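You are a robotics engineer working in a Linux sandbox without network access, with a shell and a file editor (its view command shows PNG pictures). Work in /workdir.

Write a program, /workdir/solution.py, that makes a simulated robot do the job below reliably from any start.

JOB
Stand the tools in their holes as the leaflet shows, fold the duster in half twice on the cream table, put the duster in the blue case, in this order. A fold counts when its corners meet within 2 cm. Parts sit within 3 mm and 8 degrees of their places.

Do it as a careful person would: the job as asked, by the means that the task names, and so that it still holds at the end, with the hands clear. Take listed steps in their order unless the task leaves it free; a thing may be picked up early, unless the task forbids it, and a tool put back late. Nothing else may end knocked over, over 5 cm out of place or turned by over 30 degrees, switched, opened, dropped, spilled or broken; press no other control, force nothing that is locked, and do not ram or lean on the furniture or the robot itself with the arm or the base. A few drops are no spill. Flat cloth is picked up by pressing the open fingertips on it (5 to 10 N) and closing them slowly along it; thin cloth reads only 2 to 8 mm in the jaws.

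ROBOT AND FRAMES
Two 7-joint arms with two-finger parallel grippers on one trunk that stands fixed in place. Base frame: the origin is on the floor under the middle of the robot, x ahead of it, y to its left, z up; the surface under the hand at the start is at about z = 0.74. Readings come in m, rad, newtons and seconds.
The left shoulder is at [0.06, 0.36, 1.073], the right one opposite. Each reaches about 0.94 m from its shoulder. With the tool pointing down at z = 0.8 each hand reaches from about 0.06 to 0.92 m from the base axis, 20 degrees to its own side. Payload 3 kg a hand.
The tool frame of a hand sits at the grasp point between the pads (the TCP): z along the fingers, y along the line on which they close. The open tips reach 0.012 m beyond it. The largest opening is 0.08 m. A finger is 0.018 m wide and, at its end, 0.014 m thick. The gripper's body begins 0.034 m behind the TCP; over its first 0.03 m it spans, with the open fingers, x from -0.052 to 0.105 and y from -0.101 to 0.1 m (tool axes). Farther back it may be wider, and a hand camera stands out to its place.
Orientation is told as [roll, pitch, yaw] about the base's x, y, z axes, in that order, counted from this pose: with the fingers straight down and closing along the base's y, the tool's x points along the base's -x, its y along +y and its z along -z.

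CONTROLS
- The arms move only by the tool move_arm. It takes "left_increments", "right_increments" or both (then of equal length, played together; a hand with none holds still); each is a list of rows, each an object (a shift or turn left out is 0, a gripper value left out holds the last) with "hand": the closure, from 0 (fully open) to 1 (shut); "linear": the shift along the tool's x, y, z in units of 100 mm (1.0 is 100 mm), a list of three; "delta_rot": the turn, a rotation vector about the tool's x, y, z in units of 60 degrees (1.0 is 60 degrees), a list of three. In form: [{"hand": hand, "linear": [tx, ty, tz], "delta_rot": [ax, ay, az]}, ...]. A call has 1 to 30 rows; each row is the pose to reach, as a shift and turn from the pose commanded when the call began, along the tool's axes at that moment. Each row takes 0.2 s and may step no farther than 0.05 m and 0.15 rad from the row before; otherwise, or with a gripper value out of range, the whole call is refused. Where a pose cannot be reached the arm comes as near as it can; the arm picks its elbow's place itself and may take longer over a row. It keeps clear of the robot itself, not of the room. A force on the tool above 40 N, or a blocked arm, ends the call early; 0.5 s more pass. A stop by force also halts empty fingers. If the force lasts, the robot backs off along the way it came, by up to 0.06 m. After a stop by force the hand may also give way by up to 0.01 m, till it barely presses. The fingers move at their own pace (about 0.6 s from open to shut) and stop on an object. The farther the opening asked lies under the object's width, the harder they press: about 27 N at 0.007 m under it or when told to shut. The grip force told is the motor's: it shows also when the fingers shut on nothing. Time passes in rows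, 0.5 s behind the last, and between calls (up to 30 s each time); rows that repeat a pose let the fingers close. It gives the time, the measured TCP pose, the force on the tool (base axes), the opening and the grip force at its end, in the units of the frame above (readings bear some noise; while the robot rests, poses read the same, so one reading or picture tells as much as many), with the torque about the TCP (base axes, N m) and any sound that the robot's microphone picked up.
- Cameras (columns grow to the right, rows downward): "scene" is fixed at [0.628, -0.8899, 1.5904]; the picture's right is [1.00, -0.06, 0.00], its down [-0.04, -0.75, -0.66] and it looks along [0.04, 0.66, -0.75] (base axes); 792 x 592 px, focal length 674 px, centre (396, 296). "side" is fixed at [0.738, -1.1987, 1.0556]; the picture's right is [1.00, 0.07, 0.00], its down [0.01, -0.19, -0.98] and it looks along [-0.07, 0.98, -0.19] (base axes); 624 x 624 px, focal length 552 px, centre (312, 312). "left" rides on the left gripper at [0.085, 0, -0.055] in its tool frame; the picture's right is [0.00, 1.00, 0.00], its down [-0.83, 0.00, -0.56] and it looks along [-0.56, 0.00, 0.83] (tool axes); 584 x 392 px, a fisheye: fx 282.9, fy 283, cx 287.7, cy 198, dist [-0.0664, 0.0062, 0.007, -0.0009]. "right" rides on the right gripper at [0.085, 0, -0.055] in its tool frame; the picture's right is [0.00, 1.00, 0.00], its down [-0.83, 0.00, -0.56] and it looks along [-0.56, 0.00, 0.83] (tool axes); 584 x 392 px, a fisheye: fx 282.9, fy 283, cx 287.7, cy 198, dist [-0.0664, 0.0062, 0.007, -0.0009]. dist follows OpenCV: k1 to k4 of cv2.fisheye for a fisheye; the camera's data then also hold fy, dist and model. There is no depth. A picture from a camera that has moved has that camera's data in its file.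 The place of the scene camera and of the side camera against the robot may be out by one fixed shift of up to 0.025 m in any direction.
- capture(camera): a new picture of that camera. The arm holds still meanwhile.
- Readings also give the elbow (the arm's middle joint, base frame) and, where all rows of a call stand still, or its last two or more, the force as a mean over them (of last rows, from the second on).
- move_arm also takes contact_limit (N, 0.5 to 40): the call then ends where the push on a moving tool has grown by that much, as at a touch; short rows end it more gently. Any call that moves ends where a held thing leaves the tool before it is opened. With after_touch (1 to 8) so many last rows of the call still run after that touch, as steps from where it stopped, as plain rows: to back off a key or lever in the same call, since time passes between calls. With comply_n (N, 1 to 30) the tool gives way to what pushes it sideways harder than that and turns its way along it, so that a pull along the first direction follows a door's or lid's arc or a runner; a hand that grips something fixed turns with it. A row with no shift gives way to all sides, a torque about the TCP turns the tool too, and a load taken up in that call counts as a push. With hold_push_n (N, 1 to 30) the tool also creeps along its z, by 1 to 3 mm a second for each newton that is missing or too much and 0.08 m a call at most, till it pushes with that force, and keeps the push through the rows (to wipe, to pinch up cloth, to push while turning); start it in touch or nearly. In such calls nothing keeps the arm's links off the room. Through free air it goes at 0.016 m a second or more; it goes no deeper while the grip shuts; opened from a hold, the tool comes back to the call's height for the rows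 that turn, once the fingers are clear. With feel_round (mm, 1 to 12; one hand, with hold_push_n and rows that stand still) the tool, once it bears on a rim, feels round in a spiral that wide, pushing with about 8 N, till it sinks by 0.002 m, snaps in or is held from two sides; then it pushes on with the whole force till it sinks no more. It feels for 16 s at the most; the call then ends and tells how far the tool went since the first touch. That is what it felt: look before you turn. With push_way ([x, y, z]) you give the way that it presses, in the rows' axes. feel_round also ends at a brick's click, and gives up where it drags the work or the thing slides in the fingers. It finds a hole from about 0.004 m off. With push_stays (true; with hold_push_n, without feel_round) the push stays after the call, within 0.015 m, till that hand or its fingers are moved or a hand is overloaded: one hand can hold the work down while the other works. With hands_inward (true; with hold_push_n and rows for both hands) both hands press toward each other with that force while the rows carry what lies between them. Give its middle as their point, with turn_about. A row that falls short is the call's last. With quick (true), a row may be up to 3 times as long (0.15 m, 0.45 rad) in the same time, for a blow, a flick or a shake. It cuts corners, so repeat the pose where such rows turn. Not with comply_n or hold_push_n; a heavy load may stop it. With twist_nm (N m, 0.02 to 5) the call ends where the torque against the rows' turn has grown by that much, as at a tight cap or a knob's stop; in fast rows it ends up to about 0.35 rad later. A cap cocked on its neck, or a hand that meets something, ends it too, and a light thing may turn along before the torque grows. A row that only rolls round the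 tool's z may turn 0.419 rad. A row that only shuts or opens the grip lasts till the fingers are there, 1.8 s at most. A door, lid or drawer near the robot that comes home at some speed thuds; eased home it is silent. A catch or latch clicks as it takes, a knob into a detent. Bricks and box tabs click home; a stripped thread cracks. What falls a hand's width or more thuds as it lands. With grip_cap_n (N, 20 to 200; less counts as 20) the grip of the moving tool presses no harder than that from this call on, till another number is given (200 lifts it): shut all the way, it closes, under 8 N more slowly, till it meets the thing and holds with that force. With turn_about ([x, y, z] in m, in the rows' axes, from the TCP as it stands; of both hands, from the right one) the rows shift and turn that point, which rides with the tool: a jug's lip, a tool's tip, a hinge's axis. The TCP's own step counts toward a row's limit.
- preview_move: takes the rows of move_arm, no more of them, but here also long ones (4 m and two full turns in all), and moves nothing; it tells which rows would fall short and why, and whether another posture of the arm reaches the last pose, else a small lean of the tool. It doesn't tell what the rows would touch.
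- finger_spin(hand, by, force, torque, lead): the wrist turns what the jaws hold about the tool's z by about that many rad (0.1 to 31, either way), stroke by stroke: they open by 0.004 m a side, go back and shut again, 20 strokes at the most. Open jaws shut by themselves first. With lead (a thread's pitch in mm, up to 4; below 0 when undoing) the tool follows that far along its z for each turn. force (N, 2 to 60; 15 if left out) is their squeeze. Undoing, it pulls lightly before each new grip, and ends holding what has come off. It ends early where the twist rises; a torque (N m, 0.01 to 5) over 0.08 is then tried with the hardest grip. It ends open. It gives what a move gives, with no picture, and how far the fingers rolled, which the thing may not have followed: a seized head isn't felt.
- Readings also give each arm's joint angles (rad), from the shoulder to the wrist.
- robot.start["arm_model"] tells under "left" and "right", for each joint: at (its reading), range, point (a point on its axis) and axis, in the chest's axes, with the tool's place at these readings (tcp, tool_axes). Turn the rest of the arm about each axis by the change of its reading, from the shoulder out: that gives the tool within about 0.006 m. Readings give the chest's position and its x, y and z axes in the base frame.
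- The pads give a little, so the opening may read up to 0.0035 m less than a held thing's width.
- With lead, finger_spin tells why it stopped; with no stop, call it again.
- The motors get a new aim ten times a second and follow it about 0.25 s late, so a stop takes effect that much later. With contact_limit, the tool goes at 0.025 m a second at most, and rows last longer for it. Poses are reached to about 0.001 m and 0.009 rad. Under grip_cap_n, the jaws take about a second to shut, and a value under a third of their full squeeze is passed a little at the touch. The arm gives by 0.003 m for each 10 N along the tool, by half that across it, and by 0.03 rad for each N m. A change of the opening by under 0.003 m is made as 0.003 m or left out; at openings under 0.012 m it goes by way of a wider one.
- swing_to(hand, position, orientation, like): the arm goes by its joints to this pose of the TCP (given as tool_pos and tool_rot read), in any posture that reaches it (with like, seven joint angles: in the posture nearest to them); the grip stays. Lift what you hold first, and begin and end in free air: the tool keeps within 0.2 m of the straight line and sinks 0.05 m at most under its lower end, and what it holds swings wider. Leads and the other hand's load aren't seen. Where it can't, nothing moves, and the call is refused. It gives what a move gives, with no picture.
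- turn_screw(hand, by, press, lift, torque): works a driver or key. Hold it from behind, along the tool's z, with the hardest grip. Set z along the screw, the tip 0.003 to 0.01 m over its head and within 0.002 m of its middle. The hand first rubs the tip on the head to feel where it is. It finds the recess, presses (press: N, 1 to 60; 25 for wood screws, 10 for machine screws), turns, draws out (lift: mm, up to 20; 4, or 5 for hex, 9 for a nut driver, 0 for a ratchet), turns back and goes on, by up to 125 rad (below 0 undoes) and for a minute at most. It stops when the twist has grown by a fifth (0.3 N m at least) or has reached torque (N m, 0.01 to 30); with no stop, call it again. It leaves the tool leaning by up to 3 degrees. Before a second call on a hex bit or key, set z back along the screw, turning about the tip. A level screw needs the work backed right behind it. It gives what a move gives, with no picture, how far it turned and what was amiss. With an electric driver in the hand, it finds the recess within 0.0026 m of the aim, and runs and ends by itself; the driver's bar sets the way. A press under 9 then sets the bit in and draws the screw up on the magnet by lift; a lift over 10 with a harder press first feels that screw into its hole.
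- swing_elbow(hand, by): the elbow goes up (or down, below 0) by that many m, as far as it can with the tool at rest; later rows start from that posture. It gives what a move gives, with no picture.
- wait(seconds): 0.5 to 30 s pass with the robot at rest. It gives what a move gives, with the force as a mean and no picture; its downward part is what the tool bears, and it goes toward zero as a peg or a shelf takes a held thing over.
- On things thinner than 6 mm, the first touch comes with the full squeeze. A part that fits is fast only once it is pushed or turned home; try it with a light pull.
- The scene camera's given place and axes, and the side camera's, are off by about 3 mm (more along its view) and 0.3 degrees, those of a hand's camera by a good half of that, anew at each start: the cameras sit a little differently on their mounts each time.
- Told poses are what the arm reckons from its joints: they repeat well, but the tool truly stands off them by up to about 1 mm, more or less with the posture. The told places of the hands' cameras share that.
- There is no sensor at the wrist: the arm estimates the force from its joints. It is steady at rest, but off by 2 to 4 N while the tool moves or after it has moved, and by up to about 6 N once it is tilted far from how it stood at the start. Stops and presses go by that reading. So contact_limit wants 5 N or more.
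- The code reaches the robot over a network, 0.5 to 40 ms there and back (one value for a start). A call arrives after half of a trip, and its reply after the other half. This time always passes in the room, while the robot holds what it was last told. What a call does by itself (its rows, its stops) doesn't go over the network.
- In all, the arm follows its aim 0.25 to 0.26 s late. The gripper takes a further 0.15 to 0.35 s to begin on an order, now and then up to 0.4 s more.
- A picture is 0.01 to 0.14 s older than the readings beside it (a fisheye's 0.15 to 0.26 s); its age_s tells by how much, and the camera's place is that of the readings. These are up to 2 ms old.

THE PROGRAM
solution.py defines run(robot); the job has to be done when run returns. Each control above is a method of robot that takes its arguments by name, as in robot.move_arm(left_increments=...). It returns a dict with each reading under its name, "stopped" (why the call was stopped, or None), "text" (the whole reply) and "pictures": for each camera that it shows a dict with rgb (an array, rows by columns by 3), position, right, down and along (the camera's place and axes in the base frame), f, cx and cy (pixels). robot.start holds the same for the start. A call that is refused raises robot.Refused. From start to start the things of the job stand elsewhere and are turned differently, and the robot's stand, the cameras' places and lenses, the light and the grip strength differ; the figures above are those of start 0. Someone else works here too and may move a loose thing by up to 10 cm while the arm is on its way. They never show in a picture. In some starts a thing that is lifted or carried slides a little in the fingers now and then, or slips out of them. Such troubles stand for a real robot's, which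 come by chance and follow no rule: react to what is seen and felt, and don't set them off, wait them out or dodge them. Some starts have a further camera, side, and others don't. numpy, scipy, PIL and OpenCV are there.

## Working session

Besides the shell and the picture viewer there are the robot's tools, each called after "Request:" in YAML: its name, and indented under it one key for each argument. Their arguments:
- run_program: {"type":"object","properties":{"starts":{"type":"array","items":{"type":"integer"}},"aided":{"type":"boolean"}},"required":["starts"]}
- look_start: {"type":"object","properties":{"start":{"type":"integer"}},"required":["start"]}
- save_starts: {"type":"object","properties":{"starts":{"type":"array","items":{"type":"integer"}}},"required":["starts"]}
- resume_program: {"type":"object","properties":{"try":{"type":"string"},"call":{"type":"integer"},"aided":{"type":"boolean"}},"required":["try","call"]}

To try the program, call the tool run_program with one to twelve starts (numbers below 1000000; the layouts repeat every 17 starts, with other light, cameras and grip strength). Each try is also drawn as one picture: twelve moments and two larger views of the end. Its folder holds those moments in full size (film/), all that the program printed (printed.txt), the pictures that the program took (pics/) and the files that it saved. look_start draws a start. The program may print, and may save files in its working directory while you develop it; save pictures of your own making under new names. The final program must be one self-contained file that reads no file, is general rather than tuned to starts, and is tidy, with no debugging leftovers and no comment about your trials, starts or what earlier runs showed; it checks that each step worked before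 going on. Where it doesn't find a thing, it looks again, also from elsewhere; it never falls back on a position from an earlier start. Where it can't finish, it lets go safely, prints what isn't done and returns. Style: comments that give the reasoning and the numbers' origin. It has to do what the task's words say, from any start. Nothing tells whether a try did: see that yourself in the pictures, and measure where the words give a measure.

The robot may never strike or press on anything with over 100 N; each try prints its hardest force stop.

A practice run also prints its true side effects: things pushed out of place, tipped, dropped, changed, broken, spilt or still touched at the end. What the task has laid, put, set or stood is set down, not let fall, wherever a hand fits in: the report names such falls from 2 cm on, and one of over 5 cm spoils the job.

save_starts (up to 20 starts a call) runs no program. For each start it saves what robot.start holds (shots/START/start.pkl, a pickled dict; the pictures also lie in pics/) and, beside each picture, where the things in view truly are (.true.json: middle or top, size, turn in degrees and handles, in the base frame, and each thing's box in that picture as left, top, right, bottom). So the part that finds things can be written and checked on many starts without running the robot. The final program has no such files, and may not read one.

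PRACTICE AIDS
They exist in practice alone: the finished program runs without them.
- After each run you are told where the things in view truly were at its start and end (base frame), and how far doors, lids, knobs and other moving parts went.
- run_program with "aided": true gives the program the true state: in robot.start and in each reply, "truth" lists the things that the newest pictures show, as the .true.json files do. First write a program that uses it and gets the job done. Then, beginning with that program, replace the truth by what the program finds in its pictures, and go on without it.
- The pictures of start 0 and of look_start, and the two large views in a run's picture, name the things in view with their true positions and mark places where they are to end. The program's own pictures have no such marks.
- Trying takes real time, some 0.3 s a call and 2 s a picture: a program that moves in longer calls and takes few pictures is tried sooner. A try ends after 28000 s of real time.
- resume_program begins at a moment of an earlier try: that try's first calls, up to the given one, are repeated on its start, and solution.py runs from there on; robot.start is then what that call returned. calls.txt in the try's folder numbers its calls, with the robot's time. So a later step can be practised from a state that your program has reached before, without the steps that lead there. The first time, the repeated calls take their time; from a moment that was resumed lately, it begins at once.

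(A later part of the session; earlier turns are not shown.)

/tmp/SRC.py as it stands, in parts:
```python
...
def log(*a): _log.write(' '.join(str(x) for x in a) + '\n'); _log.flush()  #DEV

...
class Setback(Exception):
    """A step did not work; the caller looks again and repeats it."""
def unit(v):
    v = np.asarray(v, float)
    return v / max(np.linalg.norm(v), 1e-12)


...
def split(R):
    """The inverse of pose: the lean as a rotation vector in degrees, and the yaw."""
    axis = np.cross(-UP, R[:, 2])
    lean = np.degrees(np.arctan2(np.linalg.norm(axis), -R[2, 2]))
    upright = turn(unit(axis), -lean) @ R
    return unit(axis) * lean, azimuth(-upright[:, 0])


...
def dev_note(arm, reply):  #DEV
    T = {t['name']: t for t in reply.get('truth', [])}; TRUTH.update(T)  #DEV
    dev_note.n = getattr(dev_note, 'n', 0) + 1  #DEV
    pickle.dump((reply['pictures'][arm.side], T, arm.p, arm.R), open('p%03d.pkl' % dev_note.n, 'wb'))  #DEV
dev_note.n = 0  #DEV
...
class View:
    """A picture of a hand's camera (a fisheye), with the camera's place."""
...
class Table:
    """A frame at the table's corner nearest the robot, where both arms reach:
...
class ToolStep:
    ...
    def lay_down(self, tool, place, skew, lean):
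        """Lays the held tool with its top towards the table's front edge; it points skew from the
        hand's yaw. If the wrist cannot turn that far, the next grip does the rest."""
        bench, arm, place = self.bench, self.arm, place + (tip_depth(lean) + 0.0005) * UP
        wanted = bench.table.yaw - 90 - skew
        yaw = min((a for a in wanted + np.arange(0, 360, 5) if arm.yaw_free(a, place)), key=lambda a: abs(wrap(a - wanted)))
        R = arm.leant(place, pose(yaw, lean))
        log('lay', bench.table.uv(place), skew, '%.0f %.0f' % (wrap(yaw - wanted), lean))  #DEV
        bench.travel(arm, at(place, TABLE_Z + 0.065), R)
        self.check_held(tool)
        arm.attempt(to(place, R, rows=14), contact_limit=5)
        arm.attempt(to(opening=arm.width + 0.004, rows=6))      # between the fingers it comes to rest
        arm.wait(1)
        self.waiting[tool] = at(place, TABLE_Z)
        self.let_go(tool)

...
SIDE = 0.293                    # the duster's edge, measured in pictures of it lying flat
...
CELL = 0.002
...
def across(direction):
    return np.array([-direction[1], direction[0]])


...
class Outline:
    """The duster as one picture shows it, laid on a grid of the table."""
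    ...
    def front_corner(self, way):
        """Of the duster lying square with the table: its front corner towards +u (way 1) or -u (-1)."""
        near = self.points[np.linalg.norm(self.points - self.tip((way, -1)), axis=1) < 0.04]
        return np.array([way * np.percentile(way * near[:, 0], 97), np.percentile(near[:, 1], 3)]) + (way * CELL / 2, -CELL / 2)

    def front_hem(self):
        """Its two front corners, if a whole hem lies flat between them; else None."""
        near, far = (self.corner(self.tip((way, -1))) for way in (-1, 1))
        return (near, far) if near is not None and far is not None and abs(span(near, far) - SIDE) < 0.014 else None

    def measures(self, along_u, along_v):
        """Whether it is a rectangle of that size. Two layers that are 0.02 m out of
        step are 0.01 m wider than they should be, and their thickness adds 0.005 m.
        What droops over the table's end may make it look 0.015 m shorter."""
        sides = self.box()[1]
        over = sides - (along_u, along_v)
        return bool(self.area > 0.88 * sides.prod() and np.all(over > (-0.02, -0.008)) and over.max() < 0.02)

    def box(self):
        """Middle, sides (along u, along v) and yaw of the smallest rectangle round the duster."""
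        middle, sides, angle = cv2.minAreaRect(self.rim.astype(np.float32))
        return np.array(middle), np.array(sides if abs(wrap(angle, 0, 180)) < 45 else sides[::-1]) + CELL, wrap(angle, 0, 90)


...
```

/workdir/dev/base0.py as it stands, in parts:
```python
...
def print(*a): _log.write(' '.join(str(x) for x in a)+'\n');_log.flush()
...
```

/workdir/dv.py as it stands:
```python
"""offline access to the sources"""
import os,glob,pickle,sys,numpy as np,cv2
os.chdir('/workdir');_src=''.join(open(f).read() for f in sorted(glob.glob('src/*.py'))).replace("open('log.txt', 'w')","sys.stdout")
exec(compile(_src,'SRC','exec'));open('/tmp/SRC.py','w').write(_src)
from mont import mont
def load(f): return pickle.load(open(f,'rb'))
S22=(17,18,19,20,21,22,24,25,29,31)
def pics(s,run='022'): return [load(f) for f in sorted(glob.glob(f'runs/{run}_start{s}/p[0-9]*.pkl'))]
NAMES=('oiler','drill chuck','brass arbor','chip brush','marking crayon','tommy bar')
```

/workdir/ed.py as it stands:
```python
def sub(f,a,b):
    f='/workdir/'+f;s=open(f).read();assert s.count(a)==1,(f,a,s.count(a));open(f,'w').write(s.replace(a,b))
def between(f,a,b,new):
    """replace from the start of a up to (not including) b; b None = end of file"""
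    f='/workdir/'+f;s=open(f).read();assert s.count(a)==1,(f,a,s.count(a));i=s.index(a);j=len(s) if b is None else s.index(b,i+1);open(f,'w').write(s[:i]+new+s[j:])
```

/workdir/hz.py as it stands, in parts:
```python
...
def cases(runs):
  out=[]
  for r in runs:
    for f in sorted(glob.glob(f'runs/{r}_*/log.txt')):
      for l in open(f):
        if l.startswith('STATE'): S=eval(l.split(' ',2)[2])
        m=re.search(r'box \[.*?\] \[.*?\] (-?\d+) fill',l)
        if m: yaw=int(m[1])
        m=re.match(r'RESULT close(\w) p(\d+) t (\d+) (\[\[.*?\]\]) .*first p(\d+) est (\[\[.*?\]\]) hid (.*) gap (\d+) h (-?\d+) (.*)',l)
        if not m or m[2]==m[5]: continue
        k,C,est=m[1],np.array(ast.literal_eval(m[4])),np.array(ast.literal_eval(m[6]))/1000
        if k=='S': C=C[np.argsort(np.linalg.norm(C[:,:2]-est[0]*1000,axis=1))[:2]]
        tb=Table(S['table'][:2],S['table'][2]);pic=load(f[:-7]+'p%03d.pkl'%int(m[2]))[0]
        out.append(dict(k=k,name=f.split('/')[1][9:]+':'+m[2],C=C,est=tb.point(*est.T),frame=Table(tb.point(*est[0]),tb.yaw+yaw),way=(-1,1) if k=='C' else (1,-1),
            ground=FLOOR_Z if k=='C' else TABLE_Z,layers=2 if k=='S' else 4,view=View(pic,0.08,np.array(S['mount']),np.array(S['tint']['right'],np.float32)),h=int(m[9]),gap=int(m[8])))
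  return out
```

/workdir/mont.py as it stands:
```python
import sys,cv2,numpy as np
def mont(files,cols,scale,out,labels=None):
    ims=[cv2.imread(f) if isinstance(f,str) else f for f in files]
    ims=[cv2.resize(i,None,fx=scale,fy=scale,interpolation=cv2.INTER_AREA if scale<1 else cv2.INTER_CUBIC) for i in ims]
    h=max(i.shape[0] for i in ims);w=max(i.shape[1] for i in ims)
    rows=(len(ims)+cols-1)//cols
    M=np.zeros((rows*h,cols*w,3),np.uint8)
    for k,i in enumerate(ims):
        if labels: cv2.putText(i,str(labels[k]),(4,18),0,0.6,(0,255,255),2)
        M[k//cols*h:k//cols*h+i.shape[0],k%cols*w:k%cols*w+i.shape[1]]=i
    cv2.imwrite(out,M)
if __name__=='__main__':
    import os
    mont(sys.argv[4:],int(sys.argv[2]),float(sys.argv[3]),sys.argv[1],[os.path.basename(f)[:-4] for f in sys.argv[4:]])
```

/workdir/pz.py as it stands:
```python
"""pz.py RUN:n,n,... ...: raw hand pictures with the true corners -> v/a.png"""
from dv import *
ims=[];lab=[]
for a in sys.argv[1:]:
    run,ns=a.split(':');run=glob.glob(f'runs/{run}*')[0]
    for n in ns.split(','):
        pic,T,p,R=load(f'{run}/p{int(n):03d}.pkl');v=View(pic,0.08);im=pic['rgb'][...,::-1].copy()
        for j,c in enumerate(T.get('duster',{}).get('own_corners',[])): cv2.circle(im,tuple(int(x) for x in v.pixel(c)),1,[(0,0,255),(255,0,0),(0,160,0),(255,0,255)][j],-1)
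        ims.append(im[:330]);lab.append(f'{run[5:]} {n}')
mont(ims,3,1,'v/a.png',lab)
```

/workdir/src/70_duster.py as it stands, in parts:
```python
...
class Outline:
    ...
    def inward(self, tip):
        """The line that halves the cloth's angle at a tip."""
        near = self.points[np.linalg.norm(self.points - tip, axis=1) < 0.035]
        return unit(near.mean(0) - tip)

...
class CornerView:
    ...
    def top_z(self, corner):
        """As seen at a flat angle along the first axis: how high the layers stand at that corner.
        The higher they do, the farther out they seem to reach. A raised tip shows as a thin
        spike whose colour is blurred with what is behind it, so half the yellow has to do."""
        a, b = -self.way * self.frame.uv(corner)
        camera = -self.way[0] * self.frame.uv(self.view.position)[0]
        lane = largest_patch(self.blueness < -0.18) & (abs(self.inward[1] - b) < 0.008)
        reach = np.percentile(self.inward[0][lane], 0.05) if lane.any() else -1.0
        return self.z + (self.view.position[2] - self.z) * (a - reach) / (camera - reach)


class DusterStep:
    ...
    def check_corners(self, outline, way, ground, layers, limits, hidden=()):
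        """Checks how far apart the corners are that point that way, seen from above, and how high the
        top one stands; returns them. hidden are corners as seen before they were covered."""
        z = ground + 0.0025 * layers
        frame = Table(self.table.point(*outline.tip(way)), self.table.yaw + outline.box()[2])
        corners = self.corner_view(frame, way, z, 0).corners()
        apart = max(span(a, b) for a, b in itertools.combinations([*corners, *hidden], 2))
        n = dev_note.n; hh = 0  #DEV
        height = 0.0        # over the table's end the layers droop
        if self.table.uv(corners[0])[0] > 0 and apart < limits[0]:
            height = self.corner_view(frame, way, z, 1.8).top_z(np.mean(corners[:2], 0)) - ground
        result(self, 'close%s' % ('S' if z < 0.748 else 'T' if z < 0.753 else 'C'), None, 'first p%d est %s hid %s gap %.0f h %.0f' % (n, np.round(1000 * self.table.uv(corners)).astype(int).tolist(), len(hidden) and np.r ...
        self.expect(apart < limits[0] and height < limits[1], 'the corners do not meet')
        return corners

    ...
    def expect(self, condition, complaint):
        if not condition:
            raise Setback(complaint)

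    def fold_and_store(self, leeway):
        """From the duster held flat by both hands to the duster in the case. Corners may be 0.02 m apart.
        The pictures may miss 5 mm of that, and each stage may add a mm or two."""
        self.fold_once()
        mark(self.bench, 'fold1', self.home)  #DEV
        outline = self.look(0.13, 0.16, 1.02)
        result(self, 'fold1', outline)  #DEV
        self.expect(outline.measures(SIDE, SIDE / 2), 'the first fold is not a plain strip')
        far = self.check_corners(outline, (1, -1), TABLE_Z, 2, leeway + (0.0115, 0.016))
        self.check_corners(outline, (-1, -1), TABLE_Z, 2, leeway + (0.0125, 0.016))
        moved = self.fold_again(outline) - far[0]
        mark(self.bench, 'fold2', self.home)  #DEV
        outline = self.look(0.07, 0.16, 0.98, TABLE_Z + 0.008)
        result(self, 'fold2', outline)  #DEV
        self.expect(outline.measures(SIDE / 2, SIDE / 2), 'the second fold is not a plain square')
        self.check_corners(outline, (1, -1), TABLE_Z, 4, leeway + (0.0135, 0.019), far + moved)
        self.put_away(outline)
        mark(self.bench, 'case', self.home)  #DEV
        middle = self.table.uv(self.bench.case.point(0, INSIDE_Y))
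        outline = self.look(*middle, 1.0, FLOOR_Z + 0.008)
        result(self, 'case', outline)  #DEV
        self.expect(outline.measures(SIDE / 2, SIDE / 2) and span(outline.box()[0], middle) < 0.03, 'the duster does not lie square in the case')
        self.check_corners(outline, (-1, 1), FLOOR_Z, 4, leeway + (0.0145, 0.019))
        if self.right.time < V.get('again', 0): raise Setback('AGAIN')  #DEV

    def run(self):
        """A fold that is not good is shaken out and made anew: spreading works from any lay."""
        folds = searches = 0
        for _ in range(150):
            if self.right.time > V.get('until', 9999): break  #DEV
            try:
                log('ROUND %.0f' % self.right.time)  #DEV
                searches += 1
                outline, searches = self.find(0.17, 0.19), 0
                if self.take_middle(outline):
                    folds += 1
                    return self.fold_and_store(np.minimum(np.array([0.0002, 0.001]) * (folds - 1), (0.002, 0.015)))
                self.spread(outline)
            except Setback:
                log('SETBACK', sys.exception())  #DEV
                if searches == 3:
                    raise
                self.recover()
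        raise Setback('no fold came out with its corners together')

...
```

```bash
cd /workdir; cat > /tmp/a.py <<'E'
from ed import *
f='src/70_duster.py'
sub(f,"""        reach = np.percentile(self.inward[0][lane], 0.05) if lane.any() else -1.0
""","""        if not lane.any():
            raise Setback('the folded corner is not in the picture')
        reach = np.percentile(self.inward[0][lane], 0.05)
""")
sub(f,"""        self.expect(apart < limits[0] and height < limits[1], 'the corners do not meet')""",
"""        # The highest corner and the lowest are seldom the farthest apart as well, hence the 0.6.
        self.expect(apart < limits[0] and np.hypot(height, 0.6 * apart) < limits[1], 'the corners do not meet')""")
sub(f,"(0.0115, 0.016)","(0.0115, 0.017)")
sub(f,"(0.0125, 0.016)","(0.0125, 0.017)")
sub(f,"""                    return self.fold_and_store(np.minimum(np.array([0.0002, 0.001]) * (folds - 1), (0.002, 0.015)))""",
"""                    # The reserve in the limits is given up fold by fold. Creases that stay in
                    # the cloth may raise a corner each time; in the end that has to do.
                    return self.fold_and_store(np.clip([0.0002 * (folds - 1), 0.0005 * (folds - 14)], 0, (0.002, 0.01)))""")
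E
python - < /tmp/a.py; grep -E "RESULT" runs/077_start168/log.txt | head -3 | cut -c1-250; python pz.py 077_start168:39,40,41,42,43,44
```

```text
RESULT fold1 p40 t 546 [[-18, 94, -3], [-10, 99, 16], [280, 92, 1], [259, 109, 5]] box [131. 161.] [300. 160.] 0 fill 0.91  pairs [21. 26.]
RESULT closeS p42 t 555 [[-18, 94, -3], [-10, 99, 16], [280, 92, 1], [259, 109, 5]]  first p41 est [[279, 91], [278, 93]] hid 0 gap 2 h -4 pairs [21. 26.]
RESULT closeS p43 t 560 [[-18, 94, -3], [-10, 99, 16], [280, 92, 1], [259, 109, 5]]  first p43 est [[-18, 91], [-9, 101]] hid 0 gap 13 h 0 pairs [21. 26.]
```

View /workdir/v/a.png

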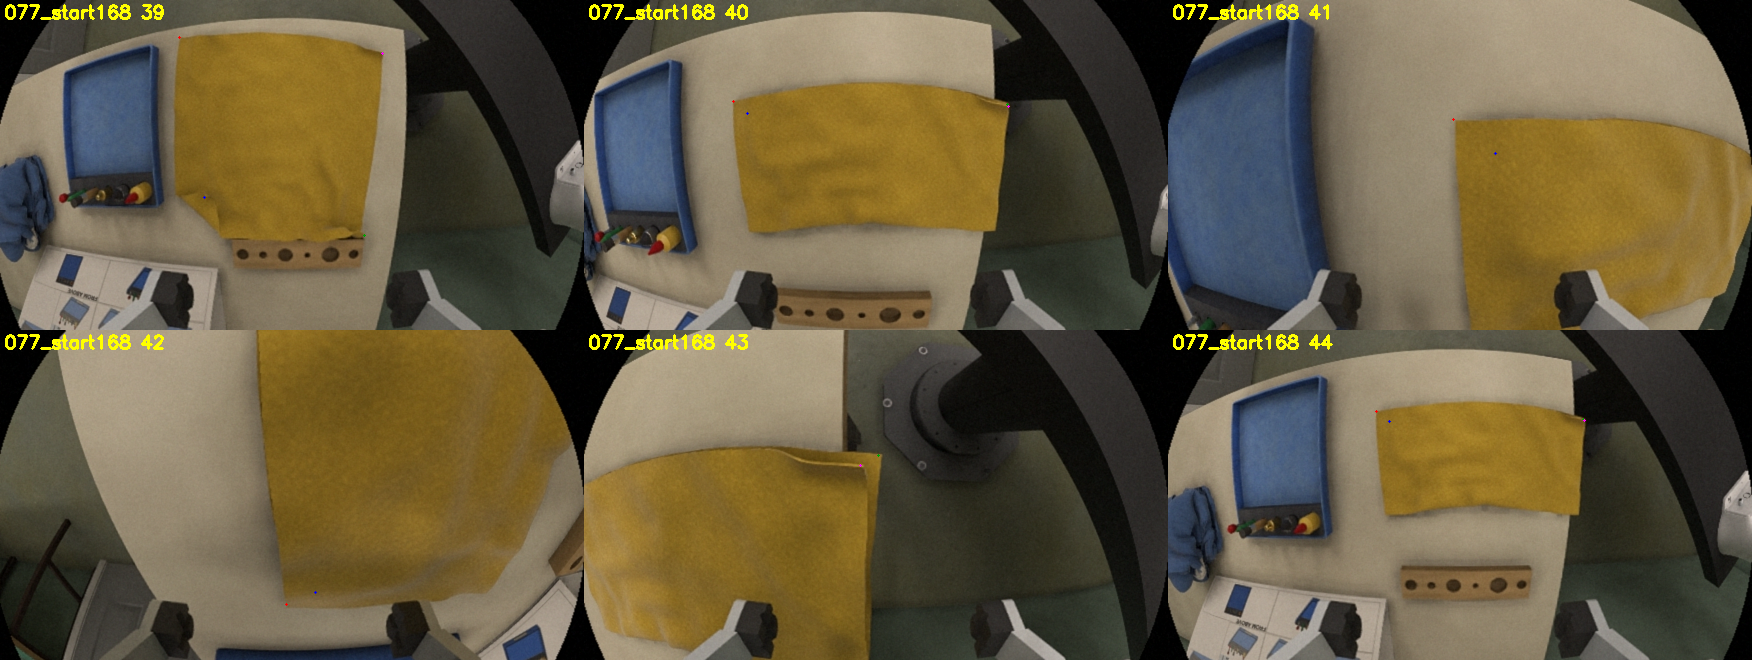

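```bash
cd /workdir; cat > /tmp/a.py <<'E'
from dv import *
import re,ast
R=[]
for r in ('074','075','076','077'):
  for f in sorted(glob.glob(f'runs/{r}_*/log.txt')):
    last=None;S=None
    for l in open(f):
        if l.startswith('STATE'): S=eval(l.split(' ',2)[2])
        m=re.match(r'\[\d+ p(\d+)\] look area (\S+) (\[\[.*?\]\])',l)
        if m: prev,last=last,(int(m[1]),float(m[2]),np.array(ast.literal_eval(m[3])))
        if l.startswith('RESULT fold1') and prev and prev[1]>0.84:
            tb=Table(S['table'][:2],S['table'][2]);pic=load(f[:-7]+'p%03d.pkl'%prev[0])[0]
            o=Outline(View(pic,0.08,np.array(S['mount']),np.array(S['tint']['right'],np.float32)),tb)
            hem=o.front_hem()
            if not hem: continue
            al=unit(hem[1]-hem[0]);bk=across(al)
            C0,C1=prev[2],last[2];ideal=hem[1]+SIDE*bk
            rear=np.linalg.norm(C0[:,:2]-1000*ideal,axis=1).argmin();front=np.linalg.norm(C0[:,:2]-1000*hem[1],axis=1).argmin()
            q=(o.points-hem[1]);a,b=q@al,q@bk
            side=np.percentile(a[(b>0.2)&(b<0.24)],99);back=np.percentile(b[(a>-0.09)&(a<-0.05)],99)
            cut=(side+back-(a+b).max())*1000;cut0=(SIDE-(a+b).max())*1000
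            d=C1[rear]-C1[front]
            R.append((cut0,cut,f.split('/')[1].replace('_start',':'),prev[0],(C0[rear]-np.r_[1000*ideal,0]).round().astype(int).tolist(),d.tolist(),int(np.linalg.norm(d))))
for r in sorted(R,reverse=True):
    if r[0]>14 or min(-r[5][0],r[5][1])>4 or max(-r[5][0],r[5][1])>10: print('%.0f %.0f'%r[:2],*r[2:])
print(len(R))
E
python - < /tmp/a.py
```

```text
74 45 077:168 39 [-70, -53, 13] [-21, 17, 4] 27
51 44 077:170 62 [-50, -52, 1] [17, 1, -2] 17
39 -0 076:159 58 [-27, -10, 15] [5, 2, -8] 9
37 -4 076:156 100 [-12, -49, 22] [4, 32, 3] 32
37 1 076:166 102 [-9, -62, 14] [1, 4, 0] 4
36 15 076:166 40 [-44, -45, 23] [14, 7, -1] 15
34 8 076:164 87 [-22, -2, 5] [2, -6, -13] 14
33 -2 077:178 92 [-26, -7, 16] [5, 0, -13] 13
31 5 077:183 81 [-25, -12, 17] [-5, 2, -6] 8
29 7 076:157 41 [-22, -5, 2] [0, 3, -5] 5
29 9 077:176 69 [-20, -18, 1] [-9, 0, -2] 9
29 9 076:166 131 [-19, -16, 16] [0, 0, -1] 1
29 2 077:170 81 [-28, 6, 1] [-6, 5, -4] 8
27 -4 077:175 83 [-26, 5, 2] [-4, 3, -1] 5
27 8 076:156 169 [-26, -13, 18] [-5, 2, -3] 6
26 14 077:170 65 [-28, -7, 9] [-19, -9, -5] 21
25 6 076:158 38 [-18, -11, 15] [-3, 5, -2] 6
24 -11 077:183 48 [6, -48, 6] [14, 6, -7] 16
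24 6 077:174 73 [-32, -13, 15] [-3, 1, -4] 5
23 6 076:155 117 [-10, -17, 17] [-6, 3, -9] 11
23 6 077:172 89 [-23, -10, 8] [-1, 0, -4] 4
23 12 076:163 89 [-17, 0, 1] [-4, 6, -4] 8
22 6 077:171 58 [-22, -11, 11] [7, -5, -19] 20
22 8 077:175 42 [-25, 1, 6] [-8, 7, -5] 11
21 6 077:173 40 [-10, -15, 14] [3, 3, -2] 4
21 12 077:172 102 [-9, -24, 15] [-2, 2, -1] 3
21 10 076:157 61 [-16, -2, 1] [-1, 0, -7] 7
20 9 077:167 64 [-17, -10, 9] [2, 0, -11] 11
20 9 076:166 115 [-18, -9, 11] [-5, 1, -10] 11
20 6 076:163 67 [-18, -17, 13] [0, 0, -12] 12
19 7 077:167 83 [-7, -5, 1] [1, 2, -2] 3
19 9 077:173 65 [-20, -15, 17] [-20, -15, -2] 25
18 8 077:173 93 [-8, -19, 14] [-1, 5, -4] 6
18 4 076:158 53 [-9, -12, 16] [2, 3, -1] 3
18 6 077:172 62 [-21, -6, 15] [-4, 2, -4] 6
17 12 077:173 82 [-9, -18, 14] [-1, 5, -5] 7
17 6 076:166 147 [-3, -22, 13] [3, 1, 0] 3
17 4 077:173 70 [-24, -4, 14] [-1, 1, -6] 6
17 3 077:174 45 [-21, 6, 1] [-2, -1, -10] 10
16 9 076:158 151 [-15, -6, 7] [-3, 17, 0] 17
16 10 077:168 53 [-6, -11, 1] [-2, 3, -3] 4
16 7 076:156 41 [-21, -21, 21] [-10, 2, -6] 11
16 4 076:155 46 [-11, -14, 19] [-3, 1, -1] 3
16 -1 076:157 73 [-2, -20, 16] [6, 4, -10] 12
15 5 077:171 74 [-16, -8, 12] [1, 1, -3] 3
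15 2 076:166 70 [-15, 3, 1] [-4, 0, -2] 4
15 -10 077:183 84 [-11, -4, 1] [11, 4, 8] 14
15 8 076:166 43 [-9, -13, 18] [0, 16, -3] 16
15 4 077:168 46 [-17, -4, 1] [-8, 9, -8] 14
15 -4 077:171 95 [-7, -28, 28] [12, -9, -15] 21
15 4 076:160 104 [-7, -6, 10] [-2, 3, -3] 4
15 4 077:183 43 [-13, -2, 5] [-2, 8, -4] 9
14 2 076:161 102 [-9, -10, 18] [-9, -14, -4] 17
14 6 076:156 79 [-11, -4, 6] [-5, 8, -2] 9
14 7 076:159 130 [-12, -5, 1] [-5, 10, -3] 11
13 -3 077:173 88 [4, -36, 21] [29, 47, 2] 55
10 -1 077:167 57 [-7, 4, 1] [-11, -12, 2] 16
8 8 076:158 84 [3, -12, 17] [7, 31, -3] 31
5 -12 076:155 112 [1, -5, 5] [37, 17, 6] 41
-0 -6 077:175 86 [6, -2, 6] [23, 15, 0] 27
-1 -8 076:155 81 [-2, -4, 13] [-13, -42, -7] 44
142
```

```bash
cd /workdir; cat > /tmp/a.py <<'E'
from dv import *
import re,ast
R=[]
for r in ('074','075','076','077'):
  for f in sorted(glob.glob(f'runs/{r}_*/log.txt')):
    last=None;S=None
    for l in open(f):
        if l.startswith('STATE'): S=eval(l.split(' ',2)[2])
        m=re.match(r'\[\d+ p(\d+)\] look area (\S+) (\[\[.*?\]\])',l)
        if m: prev,last=last,(int(m[1]),float(m[2]),np.array(ast.literal_eval(m[3])))
        if l.startswith('RESULT fold1') and prev and prev[1]>0.84:
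            tb=Table(S['table'][:2],S['table'][2]);pic=load(f[:-7]+'p%03d.pkl'%last[0])[0]
            o=Outline(View(pic,0.08,np.array(S['mount']),np.array(S['tint']['right'],np.float32)),tb)
            C0,C1=prev[2],last[2];far=np.argsort(C0[:,0])[2:];front,rear=far[np.argsort(C0[far,1])]
            u=o.front_corner(1)[0];P=o.points
            w=[1000*((P[:,0]>u-a)&(P[:,0]<=u-b)).sum()*CELL**2/(a-b) for a,b in ((0.03,0.01),(0.07,0.03))]
            d=C1[rear]-C1[front]
            R.append((w[0],w[1],o.box()[1][1]*1000,o.measures(SIDE,SIDE/2),f.split('/')[1].replace('_start',':'),last[0],d.tolist()))
R.sort()
for r in R:
    if r[6][1]>7 or r[0]>154: print('%.0f %.0f %.0f'%r[:3],*r[3:])
g=np.array([r[:3] for r in R if abs(r[6][1])<=5]);print(g.mean(0),g.std(0),np.percentile(g,(5,95),axis=0))
E
python - < /tmp/a.py
```

```text
127 145 156 False 076:155 113 [37, 17, 6]
135 139 154 True 076:156 80 [-5, 8, -2]
143 150 154 False 077:175 87 [23, 15, 0]
145 148 155 True 076:158 152 [-3, 17, 0]
145 152 158 True 076:156 101 [4, 32, 3]
148 148 156 True 076:166 44 [0, 16, -3]
151 151 156 True 076:159 131 [-5, 10, -3]
151 150 157 True 077:168 47 [-8, 9, -8]
151 151 160 True 077:168 40 [-21, 17, 4]
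151 153 157 True 076:158 85 [7, 31, -3]
152 152 155 True 077:183 44 [-2, 8, -4]
161 163 166 False 077:173 89 [29, 47, 2]
164 162 168 False 077:176 66 [-7, -26, 6]
164 162 165 True 076:155 82 [-13, -42, -7]
[150.2909 150.3973 157.1198] [2.4069 1.0658 2.207 ] [[148.    148.69  154.   ]
 [152.31  152.265 160.   ]]
```

```bash
cd /workdir; cat cs.py qq.py | cut -c1-220; for x in 156:101 158:152 166:44 158:85; do grep -A3 "RESULT fold1 p${x#*:} " runs/076_start${x%:*}/log.txt | cut -c1-230; done
```

```text
"""cache of vertical close views -> /tmp/cs.pkl"""
from dv import *
import re
out=[]
for f in sorted(sum((glob.glob(f'runs/{r}*/log.txt') for r in sys.argv[1:]),[])):
    S=[eval(l.split(' ',2)[2]) for l in open(f) if l.startswith('STATE ')]
    if not S: continue
    tb=Table(S[-1]['table'][:2],S[-1]['table'][2])
    for l in open(f):
        m=re.match(r'RESULT close([STC]) p(\d+)',l)
        if not m: continue
        n=int(m[2])-('apart' in l);g=re.search(r' first p(\d+)',l);n=int(g[1]) if g else n
        pic,T,p,R=load(f[:-7]+'p%03d.pkl'%n)
        if 'duster' not in T: continue
        v=View(pic,0.08,np.array(S[-1]['mount']),np.array(S[-1]['tint']['right'],np.float32))
        C=np.array(T['duster']['own_corners']);c=tb.uv(C)
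        if m[1]=='S':
            k=np.argsort(np.linalg.norm(C[:,:2]-v.position[:2],axis=1))[:2];C,c=C[k],c[k];way=np.array((1 if c[0,0]>.1 else -1,-1));z=.745
        else: way=np.array((-1,1) if m[1]=='C' else (1,-1));z=0.754 if m[1]=='C' else 0.75
        tip=way*(c*way).max(0)
        if span(tb.point(*tip),v.position)>0.04: continue
        fr=Table(tb.point(*tip),tb.yaw);I=np.meshgrid(*[np.arange(-0.015, 0.066, 0.0005)] * 2, indexing='ij');P=fr.point(-way[0]*I[0],-way[1]*I[1],z)
        try: top,o=layer_corners(v,fr,way,z);old=span(top,o)
        except Setback: old=1
        out.append(dict(name=f[5:8]+'/'+f[14:17]+' p%d'%n,kind=m[1]+('n' if m[1]=='S' and way[0]<0 else ''),rgb=v.read(v.rgb,P),blue=v.read(v.features[1],P),C=np.c_[-way*fr.uv(C),C[:,2]],old=old))
pickle.dump(out,open('/tmp/cs.pkl','wb'));print(len(out),{k:sum(o['kind']==k for o in out) for k in ('S','Sn','T','C')})
from dv import *
D=pickle.load(open('/tmp/cs.pkl','rb'));n=np.arange(-0.015, 0.066, 0.0005);A,B=np.meshgrid(n,n,indexing='ij')
def edges(d,LEN=16):
    shade=np.log(d['rgb'].sum(-1)+12);cloth=d['blue']<-.35
    g=[ndimage.gaussian_filter(shade,1.3,order=o) for o in ((1,0),(0,1))]
    g=[x-ndimage.median_filter(x,size=s) for x,s in zip(g,((15,1),(1,15)))]
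    inner=cloth&(A>.02)&(B>.02);E=0;t=np.arange(-LEN/2,LEN/2+.1,.5)
    for a in np.radians(np.arange(0,180,10)):
        k=np.zeros((LEN+3,LEN+3),np.float32);np.add.at(k,(np.round(LEN/2+1-t*np.sin(a)).astype(int),np.round(LEN/2+1+t*np.cos(a)).astype(int)),1/len(t))
        E=np.maximum(E,abs(cv2.filter2D(g[0]*np.cos(a)+g[1]*np.sin(a),-1,k)))
    return E,cloth,np.median(E[inner])
def est(d,K=2.5,T=0.008,LEN=16,MINL=20):
    E,cloth,s=d.setdefault(('E',LEN),None) or edges(d,LEN);d['E',LEN]=E,cloth,s
    near=cloth&(A<.035)&(B<.035)
    if near.sum()<400: return 1,np.zeros(2),np.zeros(2),~cloth
    o=np.array([np.percentile(x[near],.5) for x in (A,B)]);a,b=A-o[0],B-o[1]
    lab,cnt=ndimage.label(E>max(T,K*s),np.ones((3,3)));ext=np.array([0]+[np.hypot(x.stop-x.start,y.stop-y.start) for x,y in ndimage.find_objects(lab)])
    bad=((ext[lab]>MINL)|~cloth)&(np.maximum(a,b)<.045)&(a+b<.06)
    quiet=~np.logical_or.accumulate(np.logical_or.accumulate(bad[::-1,::-1],0),1)[::-1,::-1]
    dist=np.where(quiet,np.hypot(np.maximum(a-.002,0),np.maximum(b-.002,0)),9);k=np.unravel_index(dist.argmin(),dist.shape)
    return dist[k],np.array([A[k],B[k]])-.002,o,bad
def steps(d):
    E,cloth,s=d['E',16];near=cloth&(A<.035)&(B<.035);o=np.array([np.percentile(x[near],.5) for x in (A,B)]);out=[]
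    for ax in (0,1):
        bl=ndimage.gaussian_filter(d['blue'],1);m=(bl<-.35) if ax==0 else (bl<-.35).T
        e=n[m.argmax(0)];e=np.where(m.any(0),e,.06)
        k=np.flatnonzero((n>o[1-ax]+.006)&(n<o[1-ax]+.045));r=np.array([np.median(e[i-8:i-2])-np.median(e[i+3:i+9]) for i in k]);sl=np.median(r)
        j=np.flatnonzero((r-sl>.0018)&(e[k+6]<o[ax]+.012))
        out.append(n[k[j].max()]-.002-o[1-ax] if len(j) else 0)
    return out
def true(d): c=d['C'];return np.linalg.norm(c[:,None,:2]-c[:,:2],axis=2).max()
if __name__=='__main__':
  ims=[];lab=[]
  for d in sorted((d for d in D if d['kind'] in sys.argv[1].split(',')),key=true)[eval(sys.argv[2])]:
    e,top,o,bad=est(d);im=d['rgb'][...,::-1];im=np.clip(im*170/np.median(im[80:,80:,1]),0,255).astype(np.uint8);im[bad&d['E',16][1]]=(im[bad&d['E',16][1]]*.6+[90,0,0]).astype(np.uint8)
    im=cv2.resize(im[20:130,20:130],None,fx=1.6,fy=1.6);px=lambda q:tuple(int(x) for x in ((q[:2]+.005)/.0005*1.6)[::-1])
    for j,q in enumerate(d['C'][np.argsort(d['C'][:,2])]): cv2.circle(im,px(q),2,[(0,0,255),(255,0,255),(0,160,0),(255,0,0)][j if len(d['C'])>2 else 3*j],-1)
    cv2.drawMarker(im,px(top),(255,255,255),cv2.MARKER_CROSS,10);ims.append(im);lab.append(d['name'][4:].replace(' p',':')+' %.0f e%.0f o%.0f'%(1000*true(d),1000*e,1000*d['old']))
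  mont(ims,10,1,'v/a.png',lab)
RESULT fold1 p101 t 2070 [[-12, 92, -4], [-19, 94, 4], [278, 87, 1], [282, 119, 4]] box [129. 162.] [308. 158.] 0 fill 0.91  pairs [10. 32.]
RESULT closeS p103 t 2077 [[-12, 92, -4], [-19, 94, 4], [278, 87, 1], [282, 119, 4]]  est [ 4. -0.] False apart 4 h 10 pairs [10. 32.]
RESULT closeS p104 t 2081 [[-12, 92, -4], [-19, 94, 4], [278, 87, 1], [282, 119, 4]]  est [-0. -1.] pairs [10. 32.]
[2091 p105] scoop 0.149 -0.034 -65 [ 1.5 -1.8 -2. ] [[-13, 94, -4], [282, 119, 4], [278, 87, 1], [-18, 99, 8]] w 0.0800 0.0027 elb 1.37 1.20
RESULT fold1 p152 t 3391 [[-14, 93, -3], [-16, 96, 9], [281, 94, 9], [278, 111, 9]] box [132. 164.] [303. 155.] -0 fill 0.92  pairs [12. 17.]
RESULT closeS p154 t 3398 [[-14, 93, -3], [-16, 96, 9], [281, 94, 9], [278, 111, 9]]  est [0. 0.] False apart 0 h 10 pairs [12. 17.]
RESULT closeS p155 t 3402 [[-14, 93, -3], [-16, 96, 9], [281, 94, 9], [278, 111, 9]]  est [-0. -1.] pairs [12. 17.]
[3412 p156] scoop 0.150 -0.032 -65 [ 1.  -0.4 -0.8] [[-13, 94, 8], [-15, 97, 12], [281, 94, 9], [278, 111, 9]] w 0.0801 0.0024 elb 1.39 1.21
RESULT fold1 p44 t 637 [[-11, 89, -3], [-13, 96, 0], [282, 108, 1], [282, 92, 4]] box [130. 163.] [306. 156.] 0 fill 0.92  pairs [ 8. 16.]
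RESULT closeS p46 t 643 [[-11, 89, -3], [-13, 96, 0], [282, 108, 1], [282, 92, 4]]  est [ 0. -1.] False apart 1 h 6 pairs [ 8. 16.]
RESULT closeS p47 t 647 [[-11, 89, -3], [-13, 96, 0], [282, 108, 1], [282, 92, 4]]  est [-1. -0.] pairs [ 8. 16.]
[657 p48] scoop 0.147 -0.032 -65 [1.2 2.5 2. ] [[-13, 90, -2], [-12, 96, 1], [282, 92, 4], [282, 108, 1]] w 0.0800 0.0024 elb 1.37 1.28
RESULT fold1 p85 t 1806 [[-15, 92, 1], [-7, 90, 2], [286, 122, 1], [279, 91, 4]] box [133. 164.] [306. 157.] 1 fill 0.94  pairs [ 8. 32.]
RESULT closeS p87 t 1812 [[-15, 92, 1], [-7, 90, 2], [286, 122, 1], [279, 91, 4]]  est [5. 0.] False apart 5 h 11 pairs [ 8. 32.]
RESULT closeS p88 t 1816 [[-15, 92, 1], [-7, 90, 2], [286, 122, 1], [279, 91, 4]]  est [-1. -2.] pairs [ 8. 32.]
[1826 p89] scoop 0.149 -0.032 -65 [ 1.2 -1.4  2. ] [[279, 91, 4], [-15, 94, 5], [-7, 90, 6], [286, 122, 1]] w 0.0801 0.0024 elb 1.39 1.22
```

```bash
cd /workdir; ls; ls src dev; wc -l src/*
```

```text
allp.sh
build.sh
cl.py
cm.py
cs.py
cz.py
dev
dv.py
ed.py
fz.py
geo.py
gt.py
hm.py
hz.py
ik.py
kz.py
lay.py
lg.sh
looks.py
mid.py
mont.py
orth.py
ov.py
pics
pv.py
pz.py
qq.py
rs.py
runs
shots
show.sh
sm.sh
snaps.py
solution.py
src
start0
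tc.py
tl.sh
tr.py
trk.py
trk2.py
unused.py
v
v2.sh
var.sh
wd.py
zoom.py
dev:
base0.py
base1.py
c1.py
d1.py
e1.py
e2.py
e3.py
e4.py
e5.py
e6.py
final_080.py
lib.py
m1.py
m10.py
m11.py
m12.py
m13.py
m14.py
m15.py
m16.py
m17.py
m18.py
m19.py
m2.py
m20.py
m21.py
m22.py
m23.py
m24.py
m3.py
m4.py
m5.py
m6.py
m7.py
m8.py
m9.py
old50.py
old70.py
old70b.py
old70c.py
old70d.py
old70e.py
old70f.py
old70g.py
old70h.py
state.py

src:
10_motion.py
20_view.py
25_table.py
30_things.py
40_bench.py
50_tools.py
60_case.py
70_duster.py
90_main.py
   280 src/10_motion.py
   106 src/20_view.py
   104 src/25_table.py
   313 src/30_things.py
   128 src/40_bench.py
   487 src/50_tools.py
    85 src/60_case.py
   706 src/70_duster.py
    49 src/90_main.py
  2258 total
```

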